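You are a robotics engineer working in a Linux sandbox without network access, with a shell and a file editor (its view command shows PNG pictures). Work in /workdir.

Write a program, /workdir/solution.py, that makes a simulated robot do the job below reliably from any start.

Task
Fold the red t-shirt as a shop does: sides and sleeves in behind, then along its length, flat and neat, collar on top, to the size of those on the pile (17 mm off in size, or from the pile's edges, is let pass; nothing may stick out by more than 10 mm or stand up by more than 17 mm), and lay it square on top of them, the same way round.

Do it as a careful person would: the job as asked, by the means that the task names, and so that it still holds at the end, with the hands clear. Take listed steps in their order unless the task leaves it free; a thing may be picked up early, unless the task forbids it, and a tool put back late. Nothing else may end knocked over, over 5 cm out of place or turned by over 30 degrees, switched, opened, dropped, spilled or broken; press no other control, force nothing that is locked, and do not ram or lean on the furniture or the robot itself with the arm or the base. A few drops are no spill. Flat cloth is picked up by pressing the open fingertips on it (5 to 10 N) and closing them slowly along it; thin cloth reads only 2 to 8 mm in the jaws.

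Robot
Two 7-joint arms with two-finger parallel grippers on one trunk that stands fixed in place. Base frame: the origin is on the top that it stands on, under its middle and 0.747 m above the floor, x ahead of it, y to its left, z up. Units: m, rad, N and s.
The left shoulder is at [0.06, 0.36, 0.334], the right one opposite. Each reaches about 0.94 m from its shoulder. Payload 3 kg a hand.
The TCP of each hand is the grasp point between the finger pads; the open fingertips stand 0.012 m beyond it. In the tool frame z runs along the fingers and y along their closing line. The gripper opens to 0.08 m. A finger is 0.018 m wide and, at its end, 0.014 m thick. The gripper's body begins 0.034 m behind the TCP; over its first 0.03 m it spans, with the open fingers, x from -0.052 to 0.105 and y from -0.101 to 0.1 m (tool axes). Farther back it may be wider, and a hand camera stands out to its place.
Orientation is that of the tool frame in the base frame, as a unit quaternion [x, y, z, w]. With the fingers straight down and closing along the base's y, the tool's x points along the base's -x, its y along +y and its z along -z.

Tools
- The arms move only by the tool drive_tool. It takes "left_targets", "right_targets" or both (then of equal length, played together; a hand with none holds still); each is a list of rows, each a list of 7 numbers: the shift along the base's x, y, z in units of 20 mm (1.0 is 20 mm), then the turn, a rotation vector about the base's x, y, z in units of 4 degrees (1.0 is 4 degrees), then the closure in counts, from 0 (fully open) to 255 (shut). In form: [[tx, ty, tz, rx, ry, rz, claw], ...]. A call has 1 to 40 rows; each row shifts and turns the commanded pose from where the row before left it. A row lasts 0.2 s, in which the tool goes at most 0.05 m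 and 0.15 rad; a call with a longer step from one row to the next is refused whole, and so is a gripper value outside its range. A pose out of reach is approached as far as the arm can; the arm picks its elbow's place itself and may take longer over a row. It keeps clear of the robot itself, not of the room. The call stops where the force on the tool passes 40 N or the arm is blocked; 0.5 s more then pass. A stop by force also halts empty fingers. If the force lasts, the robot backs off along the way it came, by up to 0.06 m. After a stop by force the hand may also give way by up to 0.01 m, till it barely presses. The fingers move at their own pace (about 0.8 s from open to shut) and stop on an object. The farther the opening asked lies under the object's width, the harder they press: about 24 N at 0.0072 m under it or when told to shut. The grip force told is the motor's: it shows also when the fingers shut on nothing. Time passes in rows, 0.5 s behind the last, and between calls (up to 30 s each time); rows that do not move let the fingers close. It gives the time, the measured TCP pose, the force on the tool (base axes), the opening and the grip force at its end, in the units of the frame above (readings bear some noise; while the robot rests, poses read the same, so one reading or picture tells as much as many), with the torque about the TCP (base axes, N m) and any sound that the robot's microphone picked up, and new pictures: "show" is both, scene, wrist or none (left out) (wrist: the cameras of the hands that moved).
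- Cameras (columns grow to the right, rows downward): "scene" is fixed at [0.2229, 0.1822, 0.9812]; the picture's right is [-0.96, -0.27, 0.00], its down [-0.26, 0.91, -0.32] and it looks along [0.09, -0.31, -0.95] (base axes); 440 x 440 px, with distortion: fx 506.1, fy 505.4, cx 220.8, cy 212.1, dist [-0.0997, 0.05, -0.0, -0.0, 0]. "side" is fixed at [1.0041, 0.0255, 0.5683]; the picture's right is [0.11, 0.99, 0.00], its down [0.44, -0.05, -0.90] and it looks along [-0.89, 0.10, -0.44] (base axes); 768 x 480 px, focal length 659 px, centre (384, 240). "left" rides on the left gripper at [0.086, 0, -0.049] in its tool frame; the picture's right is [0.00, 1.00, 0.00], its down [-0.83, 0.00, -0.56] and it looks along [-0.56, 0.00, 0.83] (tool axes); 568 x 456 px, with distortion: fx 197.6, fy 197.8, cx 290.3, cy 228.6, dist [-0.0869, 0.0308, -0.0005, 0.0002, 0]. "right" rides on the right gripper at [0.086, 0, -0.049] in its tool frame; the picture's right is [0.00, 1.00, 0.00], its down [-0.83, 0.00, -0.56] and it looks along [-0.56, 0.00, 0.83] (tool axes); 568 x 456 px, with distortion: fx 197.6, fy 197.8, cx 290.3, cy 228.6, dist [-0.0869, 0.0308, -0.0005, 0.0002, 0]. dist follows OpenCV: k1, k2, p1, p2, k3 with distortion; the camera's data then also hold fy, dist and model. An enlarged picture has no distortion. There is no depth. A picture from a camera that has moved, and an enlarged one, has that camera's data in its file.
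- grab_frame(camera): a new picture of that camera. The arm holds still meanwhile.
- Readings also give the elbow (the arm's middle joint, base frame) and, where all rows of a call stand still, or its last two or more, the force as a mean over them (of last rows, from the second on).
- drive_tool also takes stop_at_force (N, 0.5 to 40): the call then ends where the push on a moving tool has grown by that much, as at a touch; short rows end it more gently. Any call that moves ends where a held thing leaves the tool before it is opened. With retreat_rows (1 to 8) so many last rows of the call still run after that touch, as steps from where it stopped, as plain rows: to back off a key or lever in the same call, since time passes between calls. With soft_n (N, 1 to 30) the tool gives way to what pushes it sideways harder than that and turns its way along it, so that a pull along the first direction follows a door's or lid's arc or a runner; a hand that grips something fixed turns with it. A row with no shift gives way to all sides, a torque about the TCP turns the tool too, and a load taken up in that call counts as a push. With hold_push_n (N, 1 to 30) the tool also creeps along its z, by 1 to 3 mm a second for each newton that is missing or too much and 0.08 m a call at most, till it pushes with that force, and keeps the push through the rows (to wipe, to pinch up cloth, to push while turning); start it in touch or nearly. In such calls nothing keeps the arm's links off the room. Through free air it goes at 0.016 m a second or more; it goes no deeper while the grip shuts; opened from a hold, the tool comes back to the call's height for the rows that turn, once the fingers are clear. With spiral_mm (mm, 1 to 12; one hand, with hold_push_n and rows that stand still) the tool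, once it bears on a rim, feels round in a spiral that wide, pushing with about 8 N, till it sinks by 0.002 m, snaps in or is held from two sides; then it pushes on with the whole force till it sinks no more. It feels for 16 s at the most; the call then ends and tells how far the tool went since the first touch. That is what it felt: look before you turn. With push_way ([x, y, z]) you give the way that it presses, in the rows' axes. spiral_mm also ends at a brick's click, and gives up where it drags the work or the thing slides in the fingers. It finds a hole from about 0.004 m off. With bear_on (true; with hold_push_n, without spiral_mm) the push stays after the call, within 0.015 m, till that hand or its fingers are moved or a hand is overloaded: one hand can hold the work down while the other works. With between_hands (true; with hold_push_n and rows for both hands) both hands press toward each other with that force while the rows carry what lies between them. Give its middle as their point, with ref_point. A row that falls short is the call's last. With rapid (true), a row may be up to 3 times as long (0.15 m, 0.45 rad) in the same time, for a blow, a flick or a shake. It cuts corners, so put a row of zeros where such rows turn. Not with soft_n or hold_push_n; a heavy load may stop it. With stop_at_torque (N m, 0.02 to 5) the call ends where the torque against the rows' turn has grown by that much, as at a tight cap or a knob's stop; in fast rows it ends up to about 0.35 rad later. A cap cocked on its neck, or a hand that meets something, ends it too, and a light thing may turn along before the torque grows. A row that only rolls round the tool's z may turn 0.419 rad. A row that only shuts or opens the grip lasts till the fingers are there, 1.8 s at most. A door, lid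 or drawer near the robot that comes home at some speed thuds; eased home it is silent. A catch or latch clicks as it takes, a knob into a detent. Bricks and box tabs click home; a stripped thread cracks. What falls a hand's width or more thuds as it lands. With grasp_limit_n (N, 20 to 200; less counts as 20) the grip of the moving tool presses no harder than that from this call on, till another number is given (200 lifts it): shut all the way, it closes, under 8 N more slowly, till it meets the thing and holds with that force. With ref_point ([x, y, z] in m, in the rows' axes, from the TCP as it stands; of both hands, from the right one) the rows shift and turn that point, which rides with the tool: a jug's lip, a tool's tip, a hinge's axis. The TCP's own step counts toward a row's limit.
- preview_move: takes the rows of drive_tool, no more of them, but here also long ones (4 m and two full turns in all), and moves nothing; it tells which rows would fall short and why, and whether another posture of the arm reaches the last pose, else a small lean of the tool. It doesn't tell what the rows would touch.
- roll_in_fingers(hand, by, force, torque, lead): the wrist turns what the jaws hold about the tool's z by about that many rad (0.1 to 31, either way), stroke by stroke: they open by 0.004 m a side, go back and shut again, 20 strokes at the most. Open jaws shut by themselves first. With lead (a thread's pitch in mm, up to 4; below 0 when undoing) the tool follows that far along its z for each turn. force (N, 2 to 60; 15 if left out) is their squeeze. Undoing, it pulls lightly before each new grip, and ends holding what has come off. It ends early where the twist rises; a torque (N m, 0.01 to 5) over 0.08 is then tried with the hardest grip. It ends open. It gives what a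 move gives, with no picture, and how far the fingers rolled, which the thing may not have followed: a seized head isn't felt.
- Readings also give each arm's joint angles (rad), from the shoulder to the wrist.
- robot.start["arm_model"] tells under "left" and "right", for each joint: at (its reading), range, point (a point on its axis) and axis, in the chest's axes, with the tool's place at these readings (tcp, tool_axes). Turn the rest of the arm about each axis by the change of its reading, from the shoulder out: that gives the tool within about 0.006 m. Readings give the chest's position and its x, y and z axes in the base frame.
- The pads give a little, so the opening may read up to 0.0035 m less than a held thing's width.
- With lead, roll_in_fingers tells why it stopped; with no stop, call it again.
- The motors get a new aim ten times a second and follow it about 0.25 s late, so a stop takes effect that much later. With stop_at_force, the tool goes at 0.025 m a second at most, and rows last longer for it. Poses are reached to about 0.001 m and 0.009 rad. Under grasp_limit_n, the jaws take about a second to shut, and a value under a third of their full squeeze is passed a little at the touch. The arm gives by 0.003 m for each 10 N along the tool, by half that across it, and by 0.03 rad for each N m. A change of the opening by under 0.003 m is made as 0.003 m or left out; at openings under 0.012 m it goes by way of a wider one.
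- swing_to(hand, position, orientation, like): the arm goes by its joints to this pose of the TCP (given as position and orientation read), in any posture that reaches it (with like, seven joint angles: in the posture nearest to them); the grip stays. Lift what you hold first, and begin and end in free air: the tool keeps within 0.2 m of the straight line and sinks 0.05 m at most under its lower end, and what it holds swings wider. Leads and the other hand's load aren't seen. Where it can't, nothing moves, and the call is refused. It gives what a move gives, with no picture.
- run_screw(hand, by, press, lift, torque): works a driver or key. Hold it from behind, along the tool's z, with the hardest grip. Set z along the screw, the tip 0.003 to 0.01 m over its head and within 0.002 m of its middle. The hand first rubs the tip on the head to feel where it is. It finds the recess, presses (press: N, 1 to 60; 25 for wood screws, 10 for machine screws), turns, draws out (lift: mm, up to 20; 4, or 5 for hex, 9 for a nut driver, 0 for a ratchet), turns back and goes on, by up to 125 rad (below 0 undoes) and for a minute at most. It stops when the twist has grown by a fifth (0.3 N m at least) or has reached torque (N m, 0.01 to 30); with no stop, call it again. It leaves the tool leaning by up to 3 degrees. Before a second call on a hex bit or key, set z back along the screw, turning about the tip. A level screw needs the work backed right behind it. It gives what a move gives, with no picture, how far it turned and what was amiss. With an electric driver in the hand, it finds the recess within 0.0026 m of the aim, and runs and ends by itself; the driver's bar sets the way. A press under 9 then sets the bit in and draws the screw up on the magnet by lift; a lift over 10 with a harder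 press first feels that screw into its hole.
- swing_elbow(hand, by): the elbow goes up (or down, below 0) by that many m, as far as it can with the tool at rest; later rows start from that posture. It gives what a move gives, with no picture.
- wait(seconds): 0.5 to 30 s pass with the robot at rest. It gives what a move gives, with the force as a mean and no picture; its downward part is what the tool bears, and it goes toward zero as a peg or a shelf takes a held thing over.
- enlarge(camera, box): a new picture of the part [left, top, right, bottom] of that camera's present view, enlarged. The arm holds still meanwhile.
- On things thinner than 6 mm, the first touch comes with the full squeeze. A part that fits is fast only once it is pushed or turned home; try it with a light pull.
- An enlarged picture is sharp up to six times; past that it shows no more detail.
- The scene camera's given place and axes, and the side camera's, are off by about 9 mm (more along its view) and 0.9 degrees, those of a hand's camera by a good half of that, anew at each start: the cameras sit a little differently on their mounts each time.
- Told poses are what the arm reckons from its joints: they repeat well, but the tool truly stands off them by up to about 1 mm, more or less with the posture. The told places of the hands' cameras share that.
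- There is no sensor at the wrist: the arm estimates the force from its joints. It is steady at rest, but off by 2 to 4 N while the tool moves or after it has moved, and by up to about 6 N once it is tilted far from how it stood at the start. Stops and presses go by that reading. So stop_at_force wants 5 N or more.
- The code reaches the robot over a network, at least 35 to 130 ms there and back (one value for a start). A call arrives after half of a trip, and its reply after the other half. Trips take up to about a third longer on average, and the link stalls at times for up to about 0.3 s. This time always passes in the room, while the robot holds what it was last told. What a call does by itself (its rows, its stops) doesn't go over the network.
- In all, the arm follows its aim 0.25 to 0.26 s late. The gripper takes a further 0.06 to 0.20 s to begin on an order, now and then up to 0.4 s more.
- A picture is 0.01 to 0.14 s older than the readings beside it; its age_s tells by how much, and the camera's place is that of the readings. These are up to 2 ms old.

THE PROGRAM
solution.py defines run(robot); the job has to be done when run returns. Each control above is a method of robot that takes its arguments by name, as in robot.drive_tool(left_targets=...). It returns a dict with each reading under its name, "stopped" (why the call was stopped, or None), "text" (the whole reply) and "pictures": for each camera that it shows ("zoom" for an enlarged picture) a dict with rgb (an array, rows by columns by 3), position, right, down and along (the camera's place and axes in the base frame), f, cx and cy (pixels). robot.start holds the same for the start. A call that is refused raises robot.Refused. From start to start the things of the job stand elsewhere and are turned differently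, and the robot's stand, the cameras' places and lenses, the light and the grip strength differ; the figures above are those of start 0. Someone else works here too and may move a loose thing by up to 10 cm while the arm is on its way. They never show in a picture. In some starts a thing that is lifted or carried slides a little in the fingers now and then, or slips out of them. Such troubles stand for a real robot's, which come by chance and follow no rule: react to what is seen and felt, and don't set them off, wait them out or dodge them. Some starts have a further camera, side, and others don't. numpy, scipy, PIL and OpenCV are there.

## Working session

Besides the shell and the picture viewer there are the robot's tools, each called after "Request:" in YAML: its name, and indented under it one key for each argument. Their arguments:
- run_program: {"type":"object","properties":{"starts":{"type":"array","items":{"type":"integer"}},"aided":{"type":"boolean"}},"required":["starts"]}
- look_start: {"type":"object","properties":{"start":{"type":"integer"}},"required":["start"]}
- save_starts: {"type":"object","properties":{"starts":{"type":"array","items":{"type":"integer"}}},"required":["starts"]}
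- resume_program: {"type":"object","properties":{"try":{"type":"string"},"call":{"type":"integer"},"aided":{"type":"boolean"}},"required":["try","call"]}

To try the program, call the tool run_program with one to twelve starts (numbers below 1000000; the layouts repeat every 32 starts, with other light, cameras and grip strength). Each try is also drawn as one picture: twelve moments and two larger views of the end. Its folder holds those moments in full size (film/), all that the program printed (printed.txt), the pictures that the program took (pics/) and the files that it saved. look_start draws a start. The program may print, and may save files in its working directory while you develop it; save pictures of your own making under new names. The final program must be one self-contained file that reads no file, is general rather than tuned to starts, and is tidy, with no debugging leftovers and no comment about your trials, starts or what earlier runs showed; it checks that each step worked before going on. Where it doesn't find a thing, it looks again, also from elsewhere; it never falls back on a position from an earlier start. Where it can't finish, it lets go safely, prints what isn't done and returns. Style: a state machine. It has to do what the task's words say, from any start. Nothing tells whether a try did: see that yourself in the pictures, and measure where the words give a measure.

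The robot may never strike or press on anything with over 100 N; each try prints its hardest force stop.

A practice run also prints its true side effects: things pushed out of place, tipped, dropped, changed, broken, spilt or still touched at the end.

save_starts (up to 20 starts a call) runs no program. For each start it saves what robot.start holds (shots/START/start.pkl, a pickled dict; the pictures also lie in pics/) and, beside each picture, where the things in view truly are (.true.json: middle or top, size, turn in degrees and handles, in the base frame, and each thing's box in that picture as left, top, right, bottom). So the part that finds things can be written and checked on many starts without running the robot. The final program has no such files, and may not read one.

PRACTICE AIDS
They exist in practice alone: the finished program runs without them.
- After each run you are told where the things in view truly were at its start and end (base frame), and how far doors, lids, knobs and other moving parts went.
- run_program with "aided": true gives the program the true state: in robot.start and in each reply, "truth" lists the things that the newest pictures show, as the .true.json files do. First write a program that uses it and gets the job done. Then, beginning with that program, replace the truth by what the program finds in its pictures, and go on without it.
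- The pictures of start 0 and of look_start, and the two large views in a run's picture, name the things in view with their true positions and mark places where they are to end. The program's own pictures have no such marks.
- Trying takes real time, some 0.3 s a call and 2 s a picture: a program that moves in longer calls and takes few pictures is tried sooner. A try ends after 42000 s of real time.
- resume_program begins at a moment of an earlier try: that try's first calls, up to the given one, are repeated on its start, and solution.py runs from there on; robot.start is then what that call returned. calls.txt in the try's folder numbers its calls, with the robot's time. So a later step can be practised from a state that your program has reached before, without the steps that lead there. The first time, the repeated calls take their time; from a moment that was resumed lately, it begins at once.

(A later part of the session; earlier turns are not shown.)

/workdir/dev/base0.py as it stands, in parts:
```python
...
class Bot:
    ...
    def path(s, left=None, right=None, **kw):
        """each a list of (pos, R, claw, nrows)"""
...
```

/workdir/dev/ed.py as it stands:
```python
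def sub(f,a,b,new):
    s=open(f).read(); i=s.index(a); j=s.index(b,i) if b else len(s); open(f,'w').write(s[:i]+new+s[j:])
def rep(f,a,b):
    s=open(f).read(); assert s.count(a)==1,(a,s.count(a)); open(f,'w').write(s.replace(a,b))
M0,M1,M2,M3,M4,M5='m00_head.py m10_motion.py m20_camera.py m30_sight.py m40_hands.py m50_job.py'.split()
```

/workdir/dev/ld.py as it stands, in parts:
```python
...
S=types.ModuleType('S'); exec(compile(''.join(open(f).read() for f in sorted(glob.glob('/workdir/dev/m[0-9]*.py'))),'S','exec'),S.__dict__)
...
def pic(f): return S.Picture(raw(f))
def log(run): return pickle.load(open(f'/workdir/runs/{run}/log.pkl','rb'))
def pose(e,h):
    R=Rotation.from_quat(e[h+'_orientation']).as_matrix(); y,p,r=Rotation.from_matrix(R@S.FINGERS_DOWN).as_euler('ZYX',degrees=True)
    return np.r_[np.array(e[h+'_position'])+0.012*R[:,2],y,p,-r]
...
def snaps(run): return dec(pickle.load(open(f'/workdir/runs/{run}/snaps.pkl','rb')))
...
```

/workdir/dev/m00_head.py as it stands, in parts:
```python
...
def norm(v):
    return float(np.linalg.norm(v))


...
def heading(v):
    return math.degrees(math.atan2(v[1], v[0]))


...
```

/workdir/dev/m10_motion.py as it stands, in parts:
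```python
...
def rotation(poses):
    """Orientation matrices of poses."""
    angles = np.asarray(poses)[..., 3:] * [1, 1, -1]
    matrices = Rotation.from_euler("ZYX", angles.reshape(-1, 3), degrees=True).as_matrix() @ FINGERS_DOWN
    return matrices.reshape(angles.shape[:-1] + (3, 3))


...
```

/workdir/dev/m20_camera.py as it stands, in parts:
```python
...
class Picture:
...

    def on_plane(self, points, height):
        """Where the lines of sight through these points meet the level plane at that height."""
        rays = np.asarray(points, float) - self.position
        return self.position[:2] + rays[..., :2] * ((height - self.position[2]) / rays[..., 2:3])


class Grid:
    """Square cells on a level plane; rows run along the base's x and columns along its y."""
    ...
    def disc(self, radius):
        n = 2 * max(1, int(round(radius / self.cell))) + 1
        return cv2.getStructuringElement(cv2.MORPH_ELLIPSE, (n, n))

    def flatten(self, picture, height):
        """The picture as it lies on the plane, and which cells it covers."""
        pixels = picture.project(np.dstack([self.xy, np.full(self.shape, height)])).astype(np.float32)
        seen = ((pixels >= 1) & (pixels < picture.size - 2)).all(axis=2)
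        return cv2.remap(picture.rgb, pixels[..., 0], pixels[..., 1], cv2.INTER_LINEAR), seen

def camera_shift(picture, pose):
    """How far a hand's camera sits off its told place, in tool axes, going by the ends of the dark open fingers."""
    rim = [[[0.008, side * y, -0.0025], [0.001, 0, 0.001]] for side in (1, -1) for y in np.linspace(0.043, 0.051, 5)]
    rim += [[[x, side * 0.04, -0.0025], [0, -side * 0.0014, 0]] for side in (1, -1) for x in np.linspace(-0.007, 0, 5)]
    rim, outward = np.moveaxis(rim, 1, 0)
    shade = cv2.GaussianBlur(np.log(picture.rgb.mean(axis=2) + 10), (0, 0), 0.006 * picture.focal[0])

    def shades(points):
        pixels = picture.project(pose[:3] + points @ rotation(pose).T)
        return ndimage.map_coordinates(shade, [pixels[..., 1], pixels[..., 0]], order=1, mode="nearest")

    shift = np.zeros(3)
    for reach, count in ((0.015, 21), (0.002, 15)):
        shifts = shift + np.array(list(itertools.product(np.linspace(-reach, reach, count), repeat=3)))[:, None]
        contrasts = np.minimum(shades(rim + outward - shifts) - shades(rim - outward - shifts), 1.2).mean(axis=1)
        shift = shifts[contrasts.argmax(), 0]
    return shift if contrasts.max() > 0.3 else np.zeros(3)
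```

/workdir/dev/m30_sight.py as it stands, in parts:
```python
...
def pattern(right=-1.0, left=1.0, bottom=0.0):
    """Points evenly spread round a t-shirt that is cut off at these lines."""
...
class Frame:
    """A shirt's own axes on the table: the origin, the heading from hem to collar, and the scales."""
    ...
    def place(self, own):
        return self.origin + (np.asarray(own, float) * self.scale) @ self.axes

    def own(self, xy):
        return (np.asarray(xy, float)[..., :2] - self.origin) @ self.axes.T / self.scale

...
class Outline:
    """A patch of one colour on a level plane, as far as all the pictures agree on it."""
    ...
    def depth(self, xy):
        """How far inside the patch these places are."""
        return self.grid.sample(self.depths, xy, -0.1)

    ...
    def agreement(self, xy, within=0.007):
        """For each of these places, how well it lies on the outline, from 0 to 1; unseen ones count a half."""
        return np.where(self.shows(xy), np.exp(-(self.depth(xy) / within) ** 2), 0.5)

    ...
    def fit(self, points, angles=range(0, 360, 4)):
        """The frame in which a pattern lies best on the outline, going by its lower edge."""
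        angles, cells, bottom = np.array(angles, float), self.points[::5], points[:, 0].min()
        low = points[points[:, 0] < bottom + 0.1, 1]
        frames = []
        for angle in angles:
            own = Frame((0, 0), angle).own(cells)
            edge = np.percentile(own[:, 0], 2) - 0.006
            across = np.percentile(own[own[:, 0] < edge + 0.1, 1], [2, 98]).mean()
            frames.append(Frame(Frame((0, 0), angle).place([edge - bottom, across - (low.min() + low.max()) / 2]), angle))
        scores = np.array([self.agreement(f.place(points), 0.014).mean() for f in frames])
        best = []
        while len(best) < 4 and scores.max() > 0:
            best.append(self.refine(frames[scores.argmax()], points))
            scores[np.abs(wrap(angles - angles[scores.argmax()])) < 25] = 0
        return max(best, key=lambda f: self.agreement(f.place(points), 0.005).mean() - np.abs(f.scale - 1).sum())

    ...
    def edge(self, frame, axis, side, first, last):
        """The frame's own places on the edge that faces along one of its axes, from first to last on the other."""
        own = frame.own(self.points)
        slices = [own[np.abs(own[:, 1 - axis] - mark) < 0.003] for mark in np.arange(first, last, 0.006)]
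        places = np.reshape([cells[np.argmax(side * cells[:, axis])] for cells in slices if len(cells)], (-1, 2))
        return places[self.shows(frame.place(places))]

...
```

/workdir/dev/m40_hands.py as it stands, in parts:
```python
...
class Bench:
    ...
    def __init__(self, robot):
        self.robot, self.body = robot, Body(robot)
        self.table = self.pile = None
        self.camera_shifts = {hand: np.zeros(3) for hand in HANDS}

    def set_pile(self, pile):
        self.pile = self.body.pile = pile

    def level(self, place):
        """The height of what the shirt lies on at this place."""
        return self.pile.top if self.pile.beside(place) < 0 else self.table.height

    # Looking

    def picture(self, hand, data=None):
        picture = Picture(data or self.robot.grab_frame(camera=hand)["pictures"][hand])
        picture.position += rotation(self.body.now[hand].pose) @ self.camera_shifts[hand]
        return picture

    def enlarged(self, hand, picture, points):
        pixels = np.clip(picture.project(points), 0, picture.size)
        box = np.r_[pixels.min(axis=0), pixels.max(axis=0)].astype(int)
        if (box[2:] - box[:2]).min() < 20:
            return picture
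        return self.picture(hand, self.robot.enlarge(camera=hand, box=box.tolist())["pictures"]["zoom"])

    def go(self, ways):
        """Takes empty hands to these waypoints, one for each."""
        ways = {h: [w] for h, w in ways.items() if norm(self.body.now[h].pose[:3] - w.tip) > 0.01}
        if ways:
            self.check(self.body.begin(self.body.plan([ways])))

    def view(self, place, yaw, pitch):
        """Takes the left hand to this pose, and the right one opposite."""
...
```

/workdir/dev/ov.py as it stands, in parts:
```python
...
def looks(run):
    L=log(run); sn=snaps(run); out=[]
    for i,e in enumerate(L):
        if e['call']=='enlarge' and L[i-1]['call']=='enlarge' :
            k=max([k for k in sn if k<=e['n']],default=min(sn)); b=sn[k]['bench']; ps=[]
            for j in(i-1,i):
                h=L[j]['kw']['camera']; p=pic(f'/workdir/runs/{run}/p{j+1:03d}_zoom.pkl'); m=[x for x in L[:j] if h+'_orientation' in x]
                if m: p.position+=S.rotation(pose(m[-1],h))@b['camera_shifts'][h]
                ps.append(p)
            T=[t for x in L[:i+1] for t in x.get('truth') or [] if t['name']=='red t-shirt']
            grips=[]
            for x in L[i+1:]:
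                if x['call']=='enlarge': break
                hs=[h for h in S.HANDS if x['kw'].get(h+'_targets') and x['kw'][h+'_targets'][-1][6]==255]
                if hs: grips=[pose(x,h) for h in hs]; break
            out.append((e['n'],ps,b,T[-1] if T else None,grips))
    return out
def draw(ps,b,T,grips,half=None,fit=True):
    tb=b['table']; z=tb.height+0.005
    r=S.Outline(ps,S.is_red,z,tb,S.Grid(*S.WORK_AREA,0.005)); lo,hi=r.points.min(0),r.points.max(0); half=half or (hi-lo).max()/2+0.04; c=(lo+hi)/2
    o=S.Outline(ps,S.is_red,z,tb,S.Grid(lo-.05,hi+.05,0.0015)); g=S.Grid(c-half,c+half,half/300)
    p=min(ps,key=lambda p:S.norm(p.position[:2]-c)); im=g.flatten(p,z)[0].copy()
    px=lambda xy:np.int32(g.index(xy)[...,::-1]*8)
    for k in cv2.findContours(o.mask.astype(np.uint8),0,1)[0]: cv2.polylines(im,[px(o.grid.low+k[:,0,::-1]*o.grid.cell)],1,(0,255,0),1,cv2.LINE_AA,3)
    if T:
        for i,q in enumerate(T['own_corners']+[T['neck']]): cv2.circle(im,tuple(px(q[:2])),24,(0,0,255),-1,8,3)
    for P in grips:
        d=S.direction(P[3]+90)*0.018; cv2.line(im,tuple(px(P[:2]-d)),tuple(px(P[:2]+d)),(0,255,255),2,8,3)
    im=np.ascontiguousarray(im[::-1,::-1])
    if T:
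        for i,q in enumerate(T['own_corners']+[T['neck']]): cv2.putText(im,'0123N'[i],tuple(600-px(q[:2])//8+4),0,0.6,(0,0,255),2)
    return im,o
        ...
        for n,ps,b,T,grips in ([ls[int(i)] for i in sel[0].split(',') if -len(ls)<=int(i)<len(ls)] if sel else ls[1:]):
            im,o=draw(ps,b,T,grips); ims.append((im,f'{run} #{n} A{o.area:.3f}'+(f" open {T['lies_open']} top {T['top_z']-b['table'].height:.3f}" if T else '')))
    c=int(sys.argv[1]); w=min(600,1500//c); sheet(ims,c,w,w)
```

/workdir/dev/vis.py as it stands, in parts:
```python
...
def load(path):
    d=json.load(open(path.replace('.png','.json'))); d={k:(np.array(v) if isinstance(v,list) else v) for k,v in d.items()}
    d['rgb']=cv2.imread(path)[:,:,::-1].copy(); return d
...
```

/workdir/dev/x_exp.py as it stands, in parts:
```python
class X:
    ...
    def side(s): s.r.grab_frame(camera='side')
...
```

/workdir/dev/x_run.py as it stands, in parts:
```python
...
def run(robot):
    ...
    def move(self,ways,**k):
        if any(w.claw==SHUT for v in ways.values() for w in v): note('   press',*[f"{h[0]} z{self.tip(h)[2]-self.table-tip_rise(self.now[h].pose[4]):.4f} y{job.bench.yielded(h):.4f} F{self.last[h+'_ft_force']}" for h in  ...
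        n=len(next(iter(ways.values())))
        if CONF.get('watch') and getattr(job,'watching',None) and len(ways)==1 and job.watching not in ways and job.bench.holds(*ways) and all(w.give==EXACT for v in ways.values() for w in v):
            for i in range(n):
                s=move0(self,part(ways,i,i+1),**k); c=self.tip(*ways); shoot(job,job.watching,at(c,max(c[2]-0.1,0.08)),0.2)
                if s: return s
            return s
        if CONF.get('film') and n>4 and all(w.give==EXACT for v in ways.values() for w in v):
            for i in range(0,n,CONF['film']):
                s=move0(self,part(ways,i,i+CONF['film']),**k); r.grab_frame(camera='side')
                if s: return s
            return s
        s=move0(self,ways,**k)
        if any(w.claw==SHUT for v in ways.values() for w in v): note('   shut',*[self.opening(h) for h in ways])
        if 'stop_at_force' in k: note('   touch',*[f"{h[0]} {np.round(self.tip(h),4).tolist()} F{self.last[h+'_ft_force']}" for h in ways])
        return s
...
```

Request:
run_program:
  starts: [64,68,69,76,65,80]
  aided: true

```text
start 64: the program ran to its end; ended at 35 s after 36 calls; force stops 0; side effects: none; picture: runs/058_start64/film.png
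truly, at the start (base frame, m): red t-shirt middle [0.292, 0.045, 0.014], its own corners (two of the hem, then the upper outer ends) [[0.328, 0.087, -0.004], [0.291, 0.038, -0.006], [0.236, 0.087, -0.006], [0.38, -0.041, -0.006]], the middle of its top edge [0.265, -0.006, -0.005], 22% lying open; folded blue t-shirt middle [0.279, 0.497, 0.045], turned 71.0 degrees; folded yellow t-shirt middle [0.271, 0.503, 0.023], turned 72.0 degrees; folded green t-shirt middle [0.275, 0.494, 0.003], turned 70.0 degrees
truly, at the end (base frame, m): red t-shirt middle [0.292, 0.045, 0.014], its own corners (two of the hem, then the upper outer ends) [[0.328, 0.087, -0.004], [0.291, 0.038, -0.006], [0.236, 0.087, -0.006], [0.38, -0.041, -0.006]], the middle of its top edge [0.265, -0.006, -0.005], 22% lying open

start 68: the program ran to its end; ended at 35 s after 36 calls; force stops 0; side effects: none; picture: runs/058_start68/film.png
truly, at the start (base frame, m): red t-shirt middle [0.212, -0.065, 0.018], its own corners (two of the hem, then the upper outer ends) [[0.169, -0.1, -0.001], [0.215, -0.058, -0.002], [0.259, -0.117, -0.002], [0.142, 0.036, -0.002]], the middle of its top edge [0.248, -0.02, -0.002], 22% lying open; folded blue t-shirt middle [0.342, -0.422, 0.048], turned -82.0 degrees; folded yellow t-shirt middle [0.353, -0.425, 0.027], turned -81.0 degrees; folded green t-shirt middle [0.347, -0.423, 0.007], turned -84.0 degrees
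truly, at the end (base frame, m): red t-shirt middle [0.212, -0.065, 0.018], its own corners (two of the hem, then the upper outer ends) [[0.169, -0.1, -0.001], [0.215, -0.058, -0.002], [0.259, -0.117, -0.002], [0.142, 0.036, -0.002]], the middle of its top edge [0.248, -0.02, -0.002], 22% lying open

start 69: the program ran to its end; ended at 37 s after 36 calls; force stops 0; side effects: none; picture: runs/058_start69/film.png
truly, at the start (base frame, m): red t-shirt middle [0.187, 0.141, 0.017], its own corners (two of the hem, then the upper outer ends) [[0.14, 0.112, -0.002], [0.19, 0.147, -0.003], [0.227, 0.084, -0.004], [0.129, 0.25, -0.003]], the middle of its top edge [0.228, 0.182, -0.003], 22% lying open
truly, at the end (base frame, m): red t-shirt middle [0.187, 0.141, 0.017], its own corners (two of the hem, then the upper outer ends) [[0.14, 0.112, -0.002], [0.19, 0.147, -0.003], [0.227, 0.084, -0.004], [0.129, 0.25, -0.003]], the middle of its top edge [0.228, 0.182, -0.003], 22% lying open

start 76: the program ran to its end; ended at 37 s after 36 calls; force stops 0; side effects: none; picture: runs/058_start76/film.png
truly, at the start (base frame, m): red t-shirt middle [0.248, -0.149, 0.014], its own corners (two of the hem, then the upper outer ends) [[0.195, -0.164, -0.005], [0.253, -0.144, -0.007], [0.271, -0.215, -0.007], [0.223, -0.028, -0.007]], the middle of its top edge [0.299, -0.121, -0.006], 22% lying open; folded blue t-shirt middle [0.381, -0.523, 0.044], turned -107.0 degrees; folded yellow t-shirt middle [0.387, -0.525, 0.023], turned -106.0 degrees; folded green t-shirt middle [0.382, -0.518, 0.002], turned -108.0 degrees
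truly, at the end (base frame, m): red t-shirt middle [0.248, -0.149, 0.014], its own corners (two of the hem, then the upper outer ends) [[0.195, -0.164, -0.005], [0.253, -0.144, -0.007], [0.271, -0.215, -0.007], [0.223, -0.028, -0.007]], the middle of its top edge [0.299, -0.121, -0.006], 22% lying open

start 65: the program ran to its end; ended at 34 s after 36 calls; force stops 0; side effects: none; picture: runs/058_start65/film.png
truly, at the start (base frame, m): red t-shirt middle [0.221, 0.137, 0.02], its own corners (two of the hem, then the upper outer ends) [[0.274, 0.153, 0.001], [0.216, 0.132, 0.0], [0.197, 0.203, -0.001], [0.248, 0.017, -0.001]], the middle of its top edge [0.17, 0.109, 0.0], 22% lying open; folded blue t-shirt middle [0.216, 0.567, 0.05], turned 83.0 degrees; folded yellow t-shirt middle [0.206, 0.577, 0.029], turned 84.0 degrees; folded green t-shirt middle [0.212, 0.57, 0.008], turned 81.0 degrees
truly, at the end (base frame, m): red t-shirt middle [0.221, 0.137, 0.02], its own corners (two of the hem, then the upper outer ends) [[0.274, 0.153, 0.001], [0.216, 0.132, 0.0], [0.197, 0.203, -0.001], [0.248, 0.017, -0.001]], the middle of its top edge [0.17, 0.109, 0.0], 22% lying open

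start 80: the program ran to its end; ended at 37 s after 36 calls; force stops 0; side effects: none; picture: runs/058_start80/film.png
truly, at the start (base frame, m): red t-shirt middle [0.221, 0.026, 0.013], its own corners (two of the hem, then the upper outer ends) [[0.27, 0.052, -0.006], [0.217, 0.02, -0.007], [0.184, 0.085, -0.008], [0.272, -0.086, -0.007]], the middle of its top edge [0.177, -0.012, -0.007], 22% lying open; folded blue t-shirt middle [0.31, 0.449, 0.043], turned 95.0 degrees; folded yellow t-shirt middle [0.298, 0.445, 0.022], turned 96.0 degrees; folded green t-shirt middle [0.304, 0.44, 0.001], turned 93.0 degrees
truly, at the end (base frame, m): red t-shirt middle [0.221, 0.026, 0.013], its own corners (two of the hem, then the upper outer ends) [[0.27, 0.052, -0.006], [0.217, 0.02, -0.007], [0.184, 0.085, -0.008], [0.272, -0.086, -0.007]], the middle of its top edge [0.177, -0.012, -0.007], 22% lying open; folded blue t-shirt middle [0.31, 0.449, 0.043], turned 95.0 degrees; folded yellow t-shirt middle [0.298, 0.445, 0.022], turned 96.0 degrees
```

```bash
cd /workdir/dev; python3 - <<'E'
from ed import *
rep(M2,'''    def on_plane(self, points, height):
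        """Where the lines of sight through these points meet the level plane at that height."""
        rays = np.asarray(points, float) - self.position
        return self.position[:2] + rays[..., :2] * ((height - self.position[2]) / rays[..., 2:3])
''','''    def correct(self, pose, shift, turn):
        """Shifts a hand's camera, and turns it about the fingertips, by amounts given in tool axes."""
        spin = Rotation.from_rotvec(rotation(pose) @ turn)
        self.position = pose[:3] + spin.apply(self.position + rotation(pose) @ shift - pose[:3])
        self.axes = spin.apply(self.axes)
''')
rep(M2,'''seen

def camera_shift''','''seen


def camera_shift''')
rep(M2,'''np.zeros(3)



''','''np.zeros(3)


def camera_turn(pictures, poses, height):
    """How a hand's camera is turned off its told axes, in tool axes, going by pictures taken from one place."""
    grid = Grid(pictures[0].position[:2] - 0.55, pictures[0].position[:2] + 0.55, 0.002)
    views = [(cv2.cvtColor(rgb, cv2.COLOR_RGB2GRAY), seen) for rgb, seen in (grid.flatten(p, height) for p in pictures)]
    matches = []
    for i, j in itertools.combinations(range(len(pictures)), 2):
        both = cv2.erode((views[i][1] & views[j][1]).astype(np.uint8), grid.disc(0.03))
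        marks = cv2.goodFeaturesToTrack(views[i][0], 200, 0.005, 10, mask=both, blockSize=7)
        if marks is not None:
            found = cv2.calcOpticalFlowPyrLK(views[i][0], views[j][0], marks, None, maxLevel=1)[0]
            back = cv2.calcOpticalFlowPyrLK(views[j][0], views[i][0], found, None, maxLevel=1)[0]
            good = np.linalg.norm(back - marks, axis=2) < 0.5
            matches.append([(k, grid.low + grid.cell * cells[good][:, ::-1]) for k, cells in ((i, marks), (j, found))])

    def corrected(k, xy, turn):
        spin = Rotation.from_rotvec(rotation(poses[k]) @ turn)
        eye = poses[k][:3] + spin.apply(pictures[k].position - poses[k][:3])
        rays = spin.apply(np.c_[xy, np.full(len(xy), height)] - pictures[k].position)
        return eye[:2] + rays[:, :2] * (height - eye[2]) / rays[:, 2:]

    def gaps(turn):
        return np.concatenate([0.1 * turn] + [(corrected(*a, turn) - corrected(*b, turn)).ravel() for a, b in matches])

    return optimize.least_squares(gaps, np.zeros(3), loss="cauchy", f_scale=0.0015, x_scale=0.01).x


''')
E
grep -n "on_plane" m*.py; head -8 m30_sight.py; cat > ct.py <<'E'
from ov import *
import time
for s in (64,68,69,76,65,80):
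    run=f'058_start{s}'; L=log(run); sn=snaps(run); b=sn[max(sn)]['bench']; turns={}
    for h in S.HANDS:
        ns=[i for i,e in enumerate(L) if e['call']=='grab_frame' and e['kw']['camera']==h][-4:]; ps=[];po=[]
        for j in ns:
            p=pic(f'../runs/{run}/p{j+1:03d}_{h}.pkl'); P=pose([x for x in L[:j] if h+'_orientation' in x][-1],h); p.correct(P,b['camera_shifts'][h],np.zeros(3)); ps.append(p); po.append(P)
        t=time.time(); r=[S.camera_turn([ps[i] for i in k],[po[i] for i in k],b['table'].height) for k in ((0,1,2),(0,1),(0,3),(1,3),(0,1,2,3))]; turns[h]=r[0]
        print(s,h,*[np.round(np.degrees(x),2).tolist() for x in r],np.round(1000*b['camera_shifts'][h],1),round(time.time()-t,1))
    run=f'051_start{s}'; L=log(run)
    for n,_,_,T,g in looks(run):
        if T and T['lies_open']>0.87:
            tb=b['table']; c=np.array(T['own_corners'])[:,:2]; F=S.Frame(c[:2].mean(0),S.heading(c[1]-c[0])-90)
            for k in (0,1):
                out=[]
                for j,h in zip((n-1,n),S.HANDS):
                    p=pic(f'../runs/{run}/p{j:03d}_zoom.pkl'); p.correct(pose([x for x in L[:j] if h+'_orientation' in x][-1],h),b['camera_shifts'][h],k*turns[h])
                    o=S.Outline([p],S.is_red,tb.height+0.004,tb,S.Grid(c.min(0)-.1,c.max(0)+.15,0.001))
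                    e=[np.median(o.edge(F,0,-1,-.12,.12)[:,0]),np.median(o.edge(F,1,1,.03,.2)[:,1])-.156,np.median(o.edge(F,1,-1,.03,.2)[:,1])+.156]
                    q=o.edge(F,0,1,-.01,.01); e.append(np.median(q[:,0])-F.own(T['neck'])[0] if len(q) else np.nan)
                    out.append(np.round(1000*np.array(e),1).tolist())
                print('    ',k,*out)
            break
E
python3 ct.py
```

```text
def tones(rgb, ground):
    """The colours in units of the table top's, which is the bright part of the given cells."""
    values = rgb[ground].astype(np.float32)
    white = np.median(values[values[:, 1] >= np.percentile(values[:, 1], 80)], axis=0)
    return np.moveaxis((cv2.GaussianBlur(rgb.astype(np.float32), (0, 0), 0.7) + 3) / (white + 3), 2, 0)
Traceback (most recent call last):
  File "<stdin>", line 18, in <module>
  File "/workdir/dev/ed.py", line 4, in rep
    s=open(f).read(); assert s.count(a)==1,(a,s.count(a)); open(f,'w').write(s.replace(a,b))
                             ^^^^^^^^^^^^^
AssertionError: ('np.zeros(3)\n\n\n\n', 0)
Traceback (most recent call last):
  File "/workdir/dev/ct.py", line 9, in <module>
    t=time.time(); r=[S.camera_turn([ps[i] for i in k],[po[i] for i in k],b['table'].height) for k in ((0,1,2),(0,1),(0,3),(1,3),(0,1,2,3))]; turns[h]=r[0]
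                      ^^^^^^^^^^^^^
AttributeError: module 'S' has no attribute 'camera_turn'
```

```bash
cd /workdir/dev; python3 - <<'E'
from ed import *
s=open(M2).read().rstrip('\n')
open(M2,'w').write(s+'''


def camera_turn(pictures, poses, height):
    """How a hand's camera is turned off its told axes, in tool axes, going by pictures taken from one place."""
    grid = Grid(pictures[0].position[:2] - 0.55, pictures[0].position[:2] + 0.55, 0.002)
    views = [(cv2.cvtColor(rgb, cv2.COLOR_RGB2GRAY), seen) for rgb, seen in (grid.flatten(p, height) for p in pictures)]
    matches = []
    for i, j in itertools.combinations(range(len(pictures)), 2):
        both = cv2.erode((views[i][1] & views[j][1]).astype(np.uint8), grid.disc(0.03))
        marks = cv2.goodFeaturesToTrack(views[i][0], 200, 0.005, 10, mask=both, blockSize=7)
        if marks is not None:
            found = cv2.calcOpticalFlowPyrLK(views[i][0], views[j][0], marks, None, maxLevel=1)[0]
            back = cv2.calcOpticalFlowPyrLK(views[j][0], views[i][0], found, None, maxLevel=1)[0]
            good = np.linalg.norm(back - marks, axis=2) < 0.5
            matches.append([(k, grid.low + grid.cell * cells[good][:, ::-1]) for k, cells in ((i, marks), (j, found))])

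    def corrected(k, xy, turn):
        spin = Rotation.from_rotvec(rotation(poses[k]) @ turn)
        eye = poses[k][:3] + spin.apply(pictures[k].position - poses[k][:3])
        rays = spin.apply(np.c_[xy, np.full(len(xy), height)] - pictures[k].position)
        return eye[:2] + rays[:, :2] * (height - eye[2]) / rays[:, 2:]

    def gaps(turn):
        return np.concatenate([0.1 * turn] + [(corrected(*a, turn) - corrected(*b, turn)).ravel() for a, b in matches])

    return optimize.least_squares(gaps, np.zeros(3), loss="cauchy", f_scale=0.0015, x_scale=0.01).x
''')
E
python3 ct.py
```

```text
64 left [0.05, -0.15, -0.01] [-0.11, -0.15, 0.79] [-0.3, -0.12, 1.63] [-0.04, -0.19, 0.66] [0.05, -0.16, 0.04] [ 5.4 -3.9 -6. ] 0.4
64 right [0.13, -0.49, -0.22] [-0.1, -0.51, 0.9] [-0.04, -0.41, 0.48] [0.09, -0.57, 0.26] [0.12, -0.5, -0.12] [ 1.1  1.5 -3.3] 0.3
     0 [3.5, -0.9, -6.0, nan] [0.9, 2.4, -0.1, nan]
     1 [4.8, -1.1, -6.1, nan] [4.2, 0.1, -1.1, nan]
68 left [-0.21, -0.26, 0.06] [-0.29, -0.23, 0.37] [-0.27, -0.25, 0.15] [-0.17, -0.22, -0.13] [-0.21, -0.26, 0.06] [ 0.9  3.6 -4.8] 0.3
68 right [-0.53, 0.26, -0.07] [-0.75, 0.24, 0.98] [-0.82, 0.24, 1.45] [-0.91, 0.3, 1.59] [-0.53, 0.27, -0.08] [ 4.8  0.6 -3.9] 0.3
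     0 [5.7, -3.0, -10.5, -1.6] [8.4, -4.3, -6.5, -0.7]
     1 [8.7, -1.7, -7.6, 0.3] [6.4, 3.5, -1.9, -1.5]
69 left [0.17, -0.41, -0.2] [0.16, -0.41, -0.19] [0.06, -0.38, -0.13] [0.19, -0.4, 0.08] [0.16, -0.39, -0.22] [10.9 -9.3 -9.9] 0.3
69 right [-0.3, 0.02, 0.12] [-0.24, 0.04, -0.18] [-0.38, 0.02, 0.58] [-0.21, 0.01, -0.08] [-0.29, 0.02, 0.12] [-1.5  0.3  5.7] 0.4
     0 [-1.2, 1.6, -8.6, -5.5] [3.3, 1.2, -7.2, -1.9]
     1 [4.0, 0.6, -9.2, -1.1] [3.0, 4.8, -4.5, -1.5]
76 left [0.12, -0.7, -0.23] [-0.11, -0.63, 0.8] [0.05, -0.53, -0.01] [0.03, -0.6, -0.12] [0.11, -0.64, -0.19] [ 5.4  3.6 -6.6] 0.3
76 right [0.55, -0.28, 0.49] [0.36, -0.26, 1.44] [0.5, -0.24, 0.89] [0.61, -0.18, 0.11] [0.58, -0.25, 0.38] [ 3.9 -3.  -1.5] 0.3
     0 [-2.4, 5.6, -4.9, -5.2] [1.1, 14.3, 3.3, -0.7]
     1 [5.5, 2.6, -6.7, 0.9] [4.7, 5.3, -1.4, 0.1]
65 left [-0.33, -0.39, 0.43] [-0.77, -0.37, 2.02] [-0.79, -0.28, 2.45] [-0.65, -0.44, 1.52] [-0.33, -0.39, 0.48] [ 0.6  0.3 -7.8] 0.3
65 right [0.07, -0.92, -0.18] [-0.08, -0.87, 0.4] [-0.08, -0.86, 1.08] [-0.11, -0.85, -0.02] [0.07, -0.9, -0.19] [ 3.6 -2.1 -1.2] 0.3
80 left [-0.63, 0.27, 0.51] [-0.72, 0.28, 0.99] [-0.5, 0.33, -0.05] [-0.96, 0.21, 2.34] [-0.63, 0.27, 0.52] [6.6 4.8 0. ] 0.3
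80 right [0.05, 0.02, -0.23] [-0.02, 0.03, 0.06] [-0.12, 0.07, 0.22] [-0.12, 0.08, 0.71] [0.04, 0.04, -0.25] [-10.5  -1.2  13.8] 0.3
```

```bash
cd /workdir/dev; python3 - <<'E'
from ed import *
rep(M3,'''        low = points[points[:, 0] < bottom + 0.1, 1]
''','''        low = points[points[:, 0] < bottom + 0.05, 1]
''')
rep(M3,"own[own[:, 0] < edge + 0.1, 1]","own[own[:, 0] < edge + 0.05, 1]")
E
cat > mkl.py <<'E'
"""caches the outlines of all recorded looks"""
from ov import *
f='/tmp/w/looks.pkl'; C=pickle.load(open(f,'rb')) if os.path.exists(f) else {}
for d in sorted(sum((glob.glob(f'../runs/{a}') for a in sys.argv[1:]),[])):
    run=d.split('/')[-1]
    try: ls=looks(run)
    except Exception as e: print(run,e); continue
    for n,ps,b,T,g in ls:
        if T and (run,n) not in C:
            try: im,o=draw(ps,b,T,g)
            except Exception: continue
            C[run,n]=(cv2.resize(im,(300,300),interpolation=cv2.INTER_AREA),{**o.__dict__,'grid':(o.grid.low,o.grid.low+np.array(o.grid.shape)*o.grid.cell,o.grid.cell)},T)
pickle.dump(C,open(f,'wb')); print(len(C))
E
python3 mkl.py '03[0-2]_*' '051_*' '05[4-7]_*'; cat > hem.py <<'E'
from ld import *
C=pickle.load(open('/tmp/w/looks.pkl','rb')); P=S.pattern(); H=P[P[:,0]<0.06]; R=[]
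for k,(im,d,T) in C.items():
    o=object.__new__(S.Outline); o.__dict__.update(d); o.grid=S.Grid(*d['grid'])
    c=np.array(T['own_corners'])[:2,:2]; lab=S.norm(c[0]-c[1])>0.28 and (o.depth(c)<0.012).all()
    f=o.fit(H,range(-60,61,4)); a=o.agreement(f.place(H),0.01); side=[a[(H[:,0]>0.004)&(s*H[:,1]>0)].mean() for s in(1,-1)]
    R.append((min(a.mean(),*side),f"{k} {'HEM' if lab else '   '} {T['lies_open']} a{a.mean():.2f} sides {side[0]:.2f} {side[1]:.2f} sc {f.scale.round(2)} ang {f.angle:.0f} err {S.norm(f.origin-c.mean(0)):.3f}",lab))
for r in sorted(R):
    if r[2] or r[0]>0.3: print(r[1])
E
python3 hem.py
```

```text
139
('030_start43', 49)     0.43 a0.81 sides 0.33 0.44 sc [0.92 1.15] ang 16 err 0.164
('051_start69', 50)     0.22 a0.47 sides 0.33 0.45 sc [1. 1.] ang 44 err 0.075
('051_start69', 8)     0.22 a0.46 sides 0.33 0.40 sc [1. 1.] ang 48 err 0.073
('051_start65', 145)     0.37 a0.35 sides 0.44 0.45 sc [1. 1.] ang -60 err 0.330
('030_start43', 37)     0.43 a0.35 sides 0.39 0.35 sc [1. 1.] ang -40 err 0.071
('031_start39', 8)     0.22 a0.54 sides 0.50 0.35 sc [1. 1.] ang -20 err 0.097
('051_start80', 165)     0.36 a0.43 sides 0.44 0.35 sc [1.   0.99] ang -39 err 0.089
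('051_start80', 129)     0.36 a0.44 sides 0.39 0.35 sc [1.   0.98] ang -39 err 0.090
('051_start80', 147)     0.36 a0.43 sides 0.44 0.35 sc [1.   0.98] ang -39 err 0.089
('051_start64', 60)     0.42 a0.76 sides 0.98 0.36 sc [0.96 0.85] ang 6 err 0.116
('031_start36', 55)     0.38 a0.86 sides 0.73 0.36 sc [0.99 1.06] ang 40 err 0.181
('051_start65', 42)     0.44 a0.36 sides 0.50 0.45 sc [1.   0.99] ang -40 err 0.163
('051_start69', 26)     0.22 a0.47 sides 0.39 0.40 sc [1. 1.] ang 48 err 0.074
('051_start65', 111)     0.37 a0.40 sides 0.44 0.45 sc [1.   0.99] ang -48 err 0.330
('051_start80', 94)     0.36 a0.63 sides 0.45 0.41 sc [0.92 0.98] ang -15 err 0.152
('031_start36', 41)     0.21 a0.41 sides 0.44 0.50 sc [1. 1.] ang -48 err 0.118
('030_start32', 8)     0.22 a0.42 sides 0.50 0.50 sc [1. 1.] ang -0 err 0.114
('031_start32', 26)     0.22 a0.42 sides 0.50 0.50 sc [1.   0.99] ang -4 err 0.111
('031_start32', 8)     0.22 a0.43 sides 0.50 0.50 sc [1.   0.99] ang -0 err 0.113
('051_start64', 26)     0.22 a0.43 sides 0.50 0.50 sc [1.   0.99] ang -4 err 0.111
('032_start32', 8)     0.22 a0.43 sides 0.50 0.50 sc [1. 1.] ang -0 err 0.111
('051_start80', 112)     0.48 a0.76 sides 0.98 0.43 sc [0.94 0.93] ang 21 err 0.237
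('051_start64', 42)     0.44 a0.82 sides 0.44 0.84 sc [0.85 0.81] ang 22 err 0.228
('031_start33', 67)     0.29 a0.44 sides 0.50 0.50 sc [1. 1.] ang -56 err 0.083
('030_start37', 26)     0.22 a0.52 sides 0.50 0.45 sc [1. 1.] ang 44 err 0.073
('030_start37', 8)     0.22 a0.51 sides 0.50 0.45 sc [1. 1.] ang 44 err 0.073
('051_start76', 60)     0.46 a0.83 sides 0.72 0.48 sc [0.95 1.  ] ang 28 err 0.194
('031_start39', 42)     0.22 a0.49 sides 0.50 0.50 sc [1.   0.99] ang -4 err 0.073
('030_start37', 42)     0.23 a0.49 sides 0.50 0.50 sc [1.   0.99] ang 4 err 0.088
('030_start37', 37)     0.23 a0.50 sides 0.50 0.50 sc [1.   0.99] ang 4 err 0.088
('031_start39', 26)     0.22 a0.53 sides 0.50 0.50 sc [1.   0.99] ang -24 err 0.099
('031_start54', 54)     0.52 a0.64 sides 0.50 0.98 sc [1.01 0.67] ang -92 err 0.048
('051_start64', 174)     0.46 a0.58 sides 0.50 0.50 sc [1.   0.98] ang 4 err 0.008
('051_start65', 129)     0.41 a0.63 sides 1.00 0.50 sc [1.   0.95] ang 55 err 0.055
('051_start69', 100)     0.74 a0.63 sides 0.50 0.77 sc [1.02 0.98] ang 58 err 0.356
('031_start36', 69)     0.59 a0.52 sides 0.79 0.78 sc [0.87 1.01] ang -52 err 0.087
('031_start35', 39)     0.32 a0.85 sides 0.52 0.88 sc [0.95 0.87] ang 29 err 0.139
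('051_start64', 95)     0.48 a0.64 sides 0.82 0.55 sc [0.98 1.03] ang 8 err 0.177
('051_start65', 94)     0.34 a0.82 sides 0.94 0.59 sc [0.96 0.85] ang -15 err 0.022
('030_start32', 37)     0.33 a0.60 sides 0.87 0.91 sc [0.96 0.76] ang -33 err 0.047
('031_start35', 58)     0.41 a0.84 sides 0.61 1.00 sc [0.62 0.59] ang 49 err 0.052
('031_start35', 53)     0.41 a0.62 sides 0.82 0.93 sc [0.97 0.97] ang 39 err 0.105
('051_start68', 78)     0.72 a0.68 sides 0.95 0.94 sc [0.95 1.03] ang -63 err 0.108
('031_start32', 40)     0.49 a0.95 sides 0.95 0.73 sc [0.91 0.61] ang 22 err 0.331
('030_start32', 42)     0.33 a0.88 sides 0.73 0.98 sc [0.58 0.79] ang 37 err 0.134
('031_start33', 39)     0.29 a0.89 sides 0.79 0.99 sc [0.92 0.97] ang 17 err 0.159
('031_start32', 56)     0.49 a0.96 sides 0.92 0.81 sc [0.92 0.59] ang 22 err 0.333
('031_start36', 109)     0.72 a0.91 sides 0.91 0.81 sc [1.01 0.77] ang 9 err 0.005
('030_start43', 8)     0.22 a0.81 sides 0.98 1.00 sc [1.   0.65] ang 47 err 0.094
('031_start39', 82)     0.41 a0.89 sides 0.99 0.82 sc [0.93 1.23] ang 16 err 0.108
('031_start36', 96)     0.86 a0.95 sides 0.86 0.99 sc [0.97 0.92] ang 10 err 0.007
('055_start68', 35) HEM 0.88 a0.88 sides 0.98 0.94 sc [0.97 0.97] ang 10 err 0.013
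('031_start39', 56)     0.42 a0.90 sides 0.89 0.96 sc [0.98 0.58] ang -72 err 0.036
('051_start69', 134) HEM 0.69 a0.95 sides 0.89 0.97 sc [0.97 0.98] ang -5 err 0.015
('054_start68', 18) HEM 0.89 a0.90 sides 0.98 0.96 sc [0.98 0.99] ang 12 err 0.010
('051_start64', 112) HEM 0.59 a0.93 sides 0.99 0.90 sc [1.   0.99] ang 0 err 0.014
('051_start65', 60) HEM 0.51 a0.92 sides 0.94 0.96 sc [0.98 0.97] ang -6 err 0.009
('056_start68', 33) HEM 0.92 a0.98 sides 0.93 0.99 sc [0.99 0.98] ang 10 err 0.007
('051_start69', 178) HEM 0.91 a0.93 sides 0.99 0.93 sc [0.99 0.99] ang -2 err 0.007
('051_start68', 157) HEM 0.92 a0.95 sides 0.93 0.98 sc [0.99 0.99] ang 10 err 0.005
('031_start36', 84) HEM 0.64 a0.95 sides 0.95 0.94 sc [1.01 0.99] ang 18 err 0.010
('051_start80', 59) HEM 0.56 a0.96 sides 0.96 0.94 sc [1.01 0.98] ang 3 err 0.010
('051_start68', 127) HEM 0.92 a0.96 sides 1.00 0.95 sc [0.99 0.99] ang 12 err 0.009
('051_start69', 164) HEM 0.69 a0.99 sides 0.95 0.99 sc [0.98 0.97] ang -5 err 0.009
('031_start33', 96) HEM 0.52 a0.97 sides 0.99 0.95 sc [1.01 0.98] ang -2 err 0.006
('051_start69', 149) HEM 0.68 a0.99 sides 0.96 1.00 sc [1.   0.96] ang -5 err 0.009
('031_start33', 110) HEM 0.53 a0.96 sides 0.98 0.99 sc [1.   0.95] ang -2 err 0.004
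('051_start69', 118) HEM 0.69 a0.97 sides 0.96 0.99 sc [1.   0.97] ang -5 err 0.011
('051_start64', 206)     0.49 a0.98 sides 0.99 0.96 sc [0.99 0.51] ang 67 err 0.006
('051_start64', 240)     0.49 a0.98 sides 0.99 0.96 sc [0.96 0.51] ang 66 err 0.006
('051_start64', 223)     0.49 a0.98 sides 0.99 0.96 sc [0.98 0.51] ang 67 err 0.006
('051_start68', 113) HEM 0.7 a0.98 sides 0.99 0.96 sc [0.98 0.98] ang 9 err 0.007
('051_start64', 256)     0.49 a0.98 sides 0.99 0.96 sc [0.95 0.51] ang 66 err 0.006
('031_start54', 69) HEM 0.59 a0.96 sides 1.00 1.00 sc [1.01 0.99] ang -11 err 0.002
('051_start64', 190)     0.49 a0.98 sides 0.99 0.96 sc [0.98 0.51] ang 66 err 0.005
('051_start68', 142) HEM 0.92 a0.96 sides 0.98 0.99 sc [1. 1.] ang 11 err 0.006
('051_start76', 77) HEM 0.7 a0.97 sides 0.99 0.99 sc [1.   1.01] ang 13 err 0.008
('031_start54', 82) HEM 0.96 a0.98 sides 0.97 1.00 sc [1.   0.98] ang -5 err 0.009
('051_start64', 127) HEM 0.93 a0.97 sides 1.00 1.00 sc [1.01 1.  ] ang -0 err 0.002
('051_start64', 141) HEM 0.96 a0.97 sides 1.00 0.97 sc [0.99 0.98] ang 3 err 0.004
('054_start68', 4) HEM 0.7 a0.98 sides 0.99 0.97 sc [0.99 0.97] ang 9 err 0.009
('055_start68', 4) HEM 0.7 a0.98 sides 0.99 0.97 sc [0.99 0.97] ang 9 err 0.009
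('056_start68', 4) HEM 0.7 a0.98 sides 0.99 0.97 sc [0.99 0.97] ang 9 err 0.009
('057_start68', 4) HEM 0.7 a0.98 sides 0.99 0.97 sc [0.99 0.97] ang 9 err 0.009
('031_start33', 123) HEM 0.95 a0.98 sides 0.99 1.00 sc [1.   0.97] ang -0 err 0.010
('051_start64', 157)     0.72 a0.98 sides 1.00 1.00 sc [1.   0.78] ang 2 err 0.028
('031_start54', 96)     0.72 a0.98 sides 0.99 0.99 sc [1.01 0.76] ang -5 err 0.026
('051_start76', 92) HEM 0.92 a0.98 sides 1.00 0.99 sc [1. 1.] ang 17 err 0.002
('051_start76', 97) HEM 0.92 a0.98 sides 1.00 0.99 sc [1. 1.] ang 17 err 0.002
('057_start68', 29) HEM 0.96 a0.98 sides 0.98 1.00 sc [1.01 0.98] ang 10 err 0.007
('051_start76', 107) HEM 0.92 a0.98 sides 1.00 0.99 sc [1.01 1.  ] ang 17 err 0.002
('051_start76', 102) HEM 0.92 a0.98 sides 1.00 0.99 sc [1. 1.] ang 17 err 0.002
('051_start68', 97) HEM 0.71 a0.99 sides 1.00 0.99 sc [0.97 0.98] ang 9 err 0.002
```

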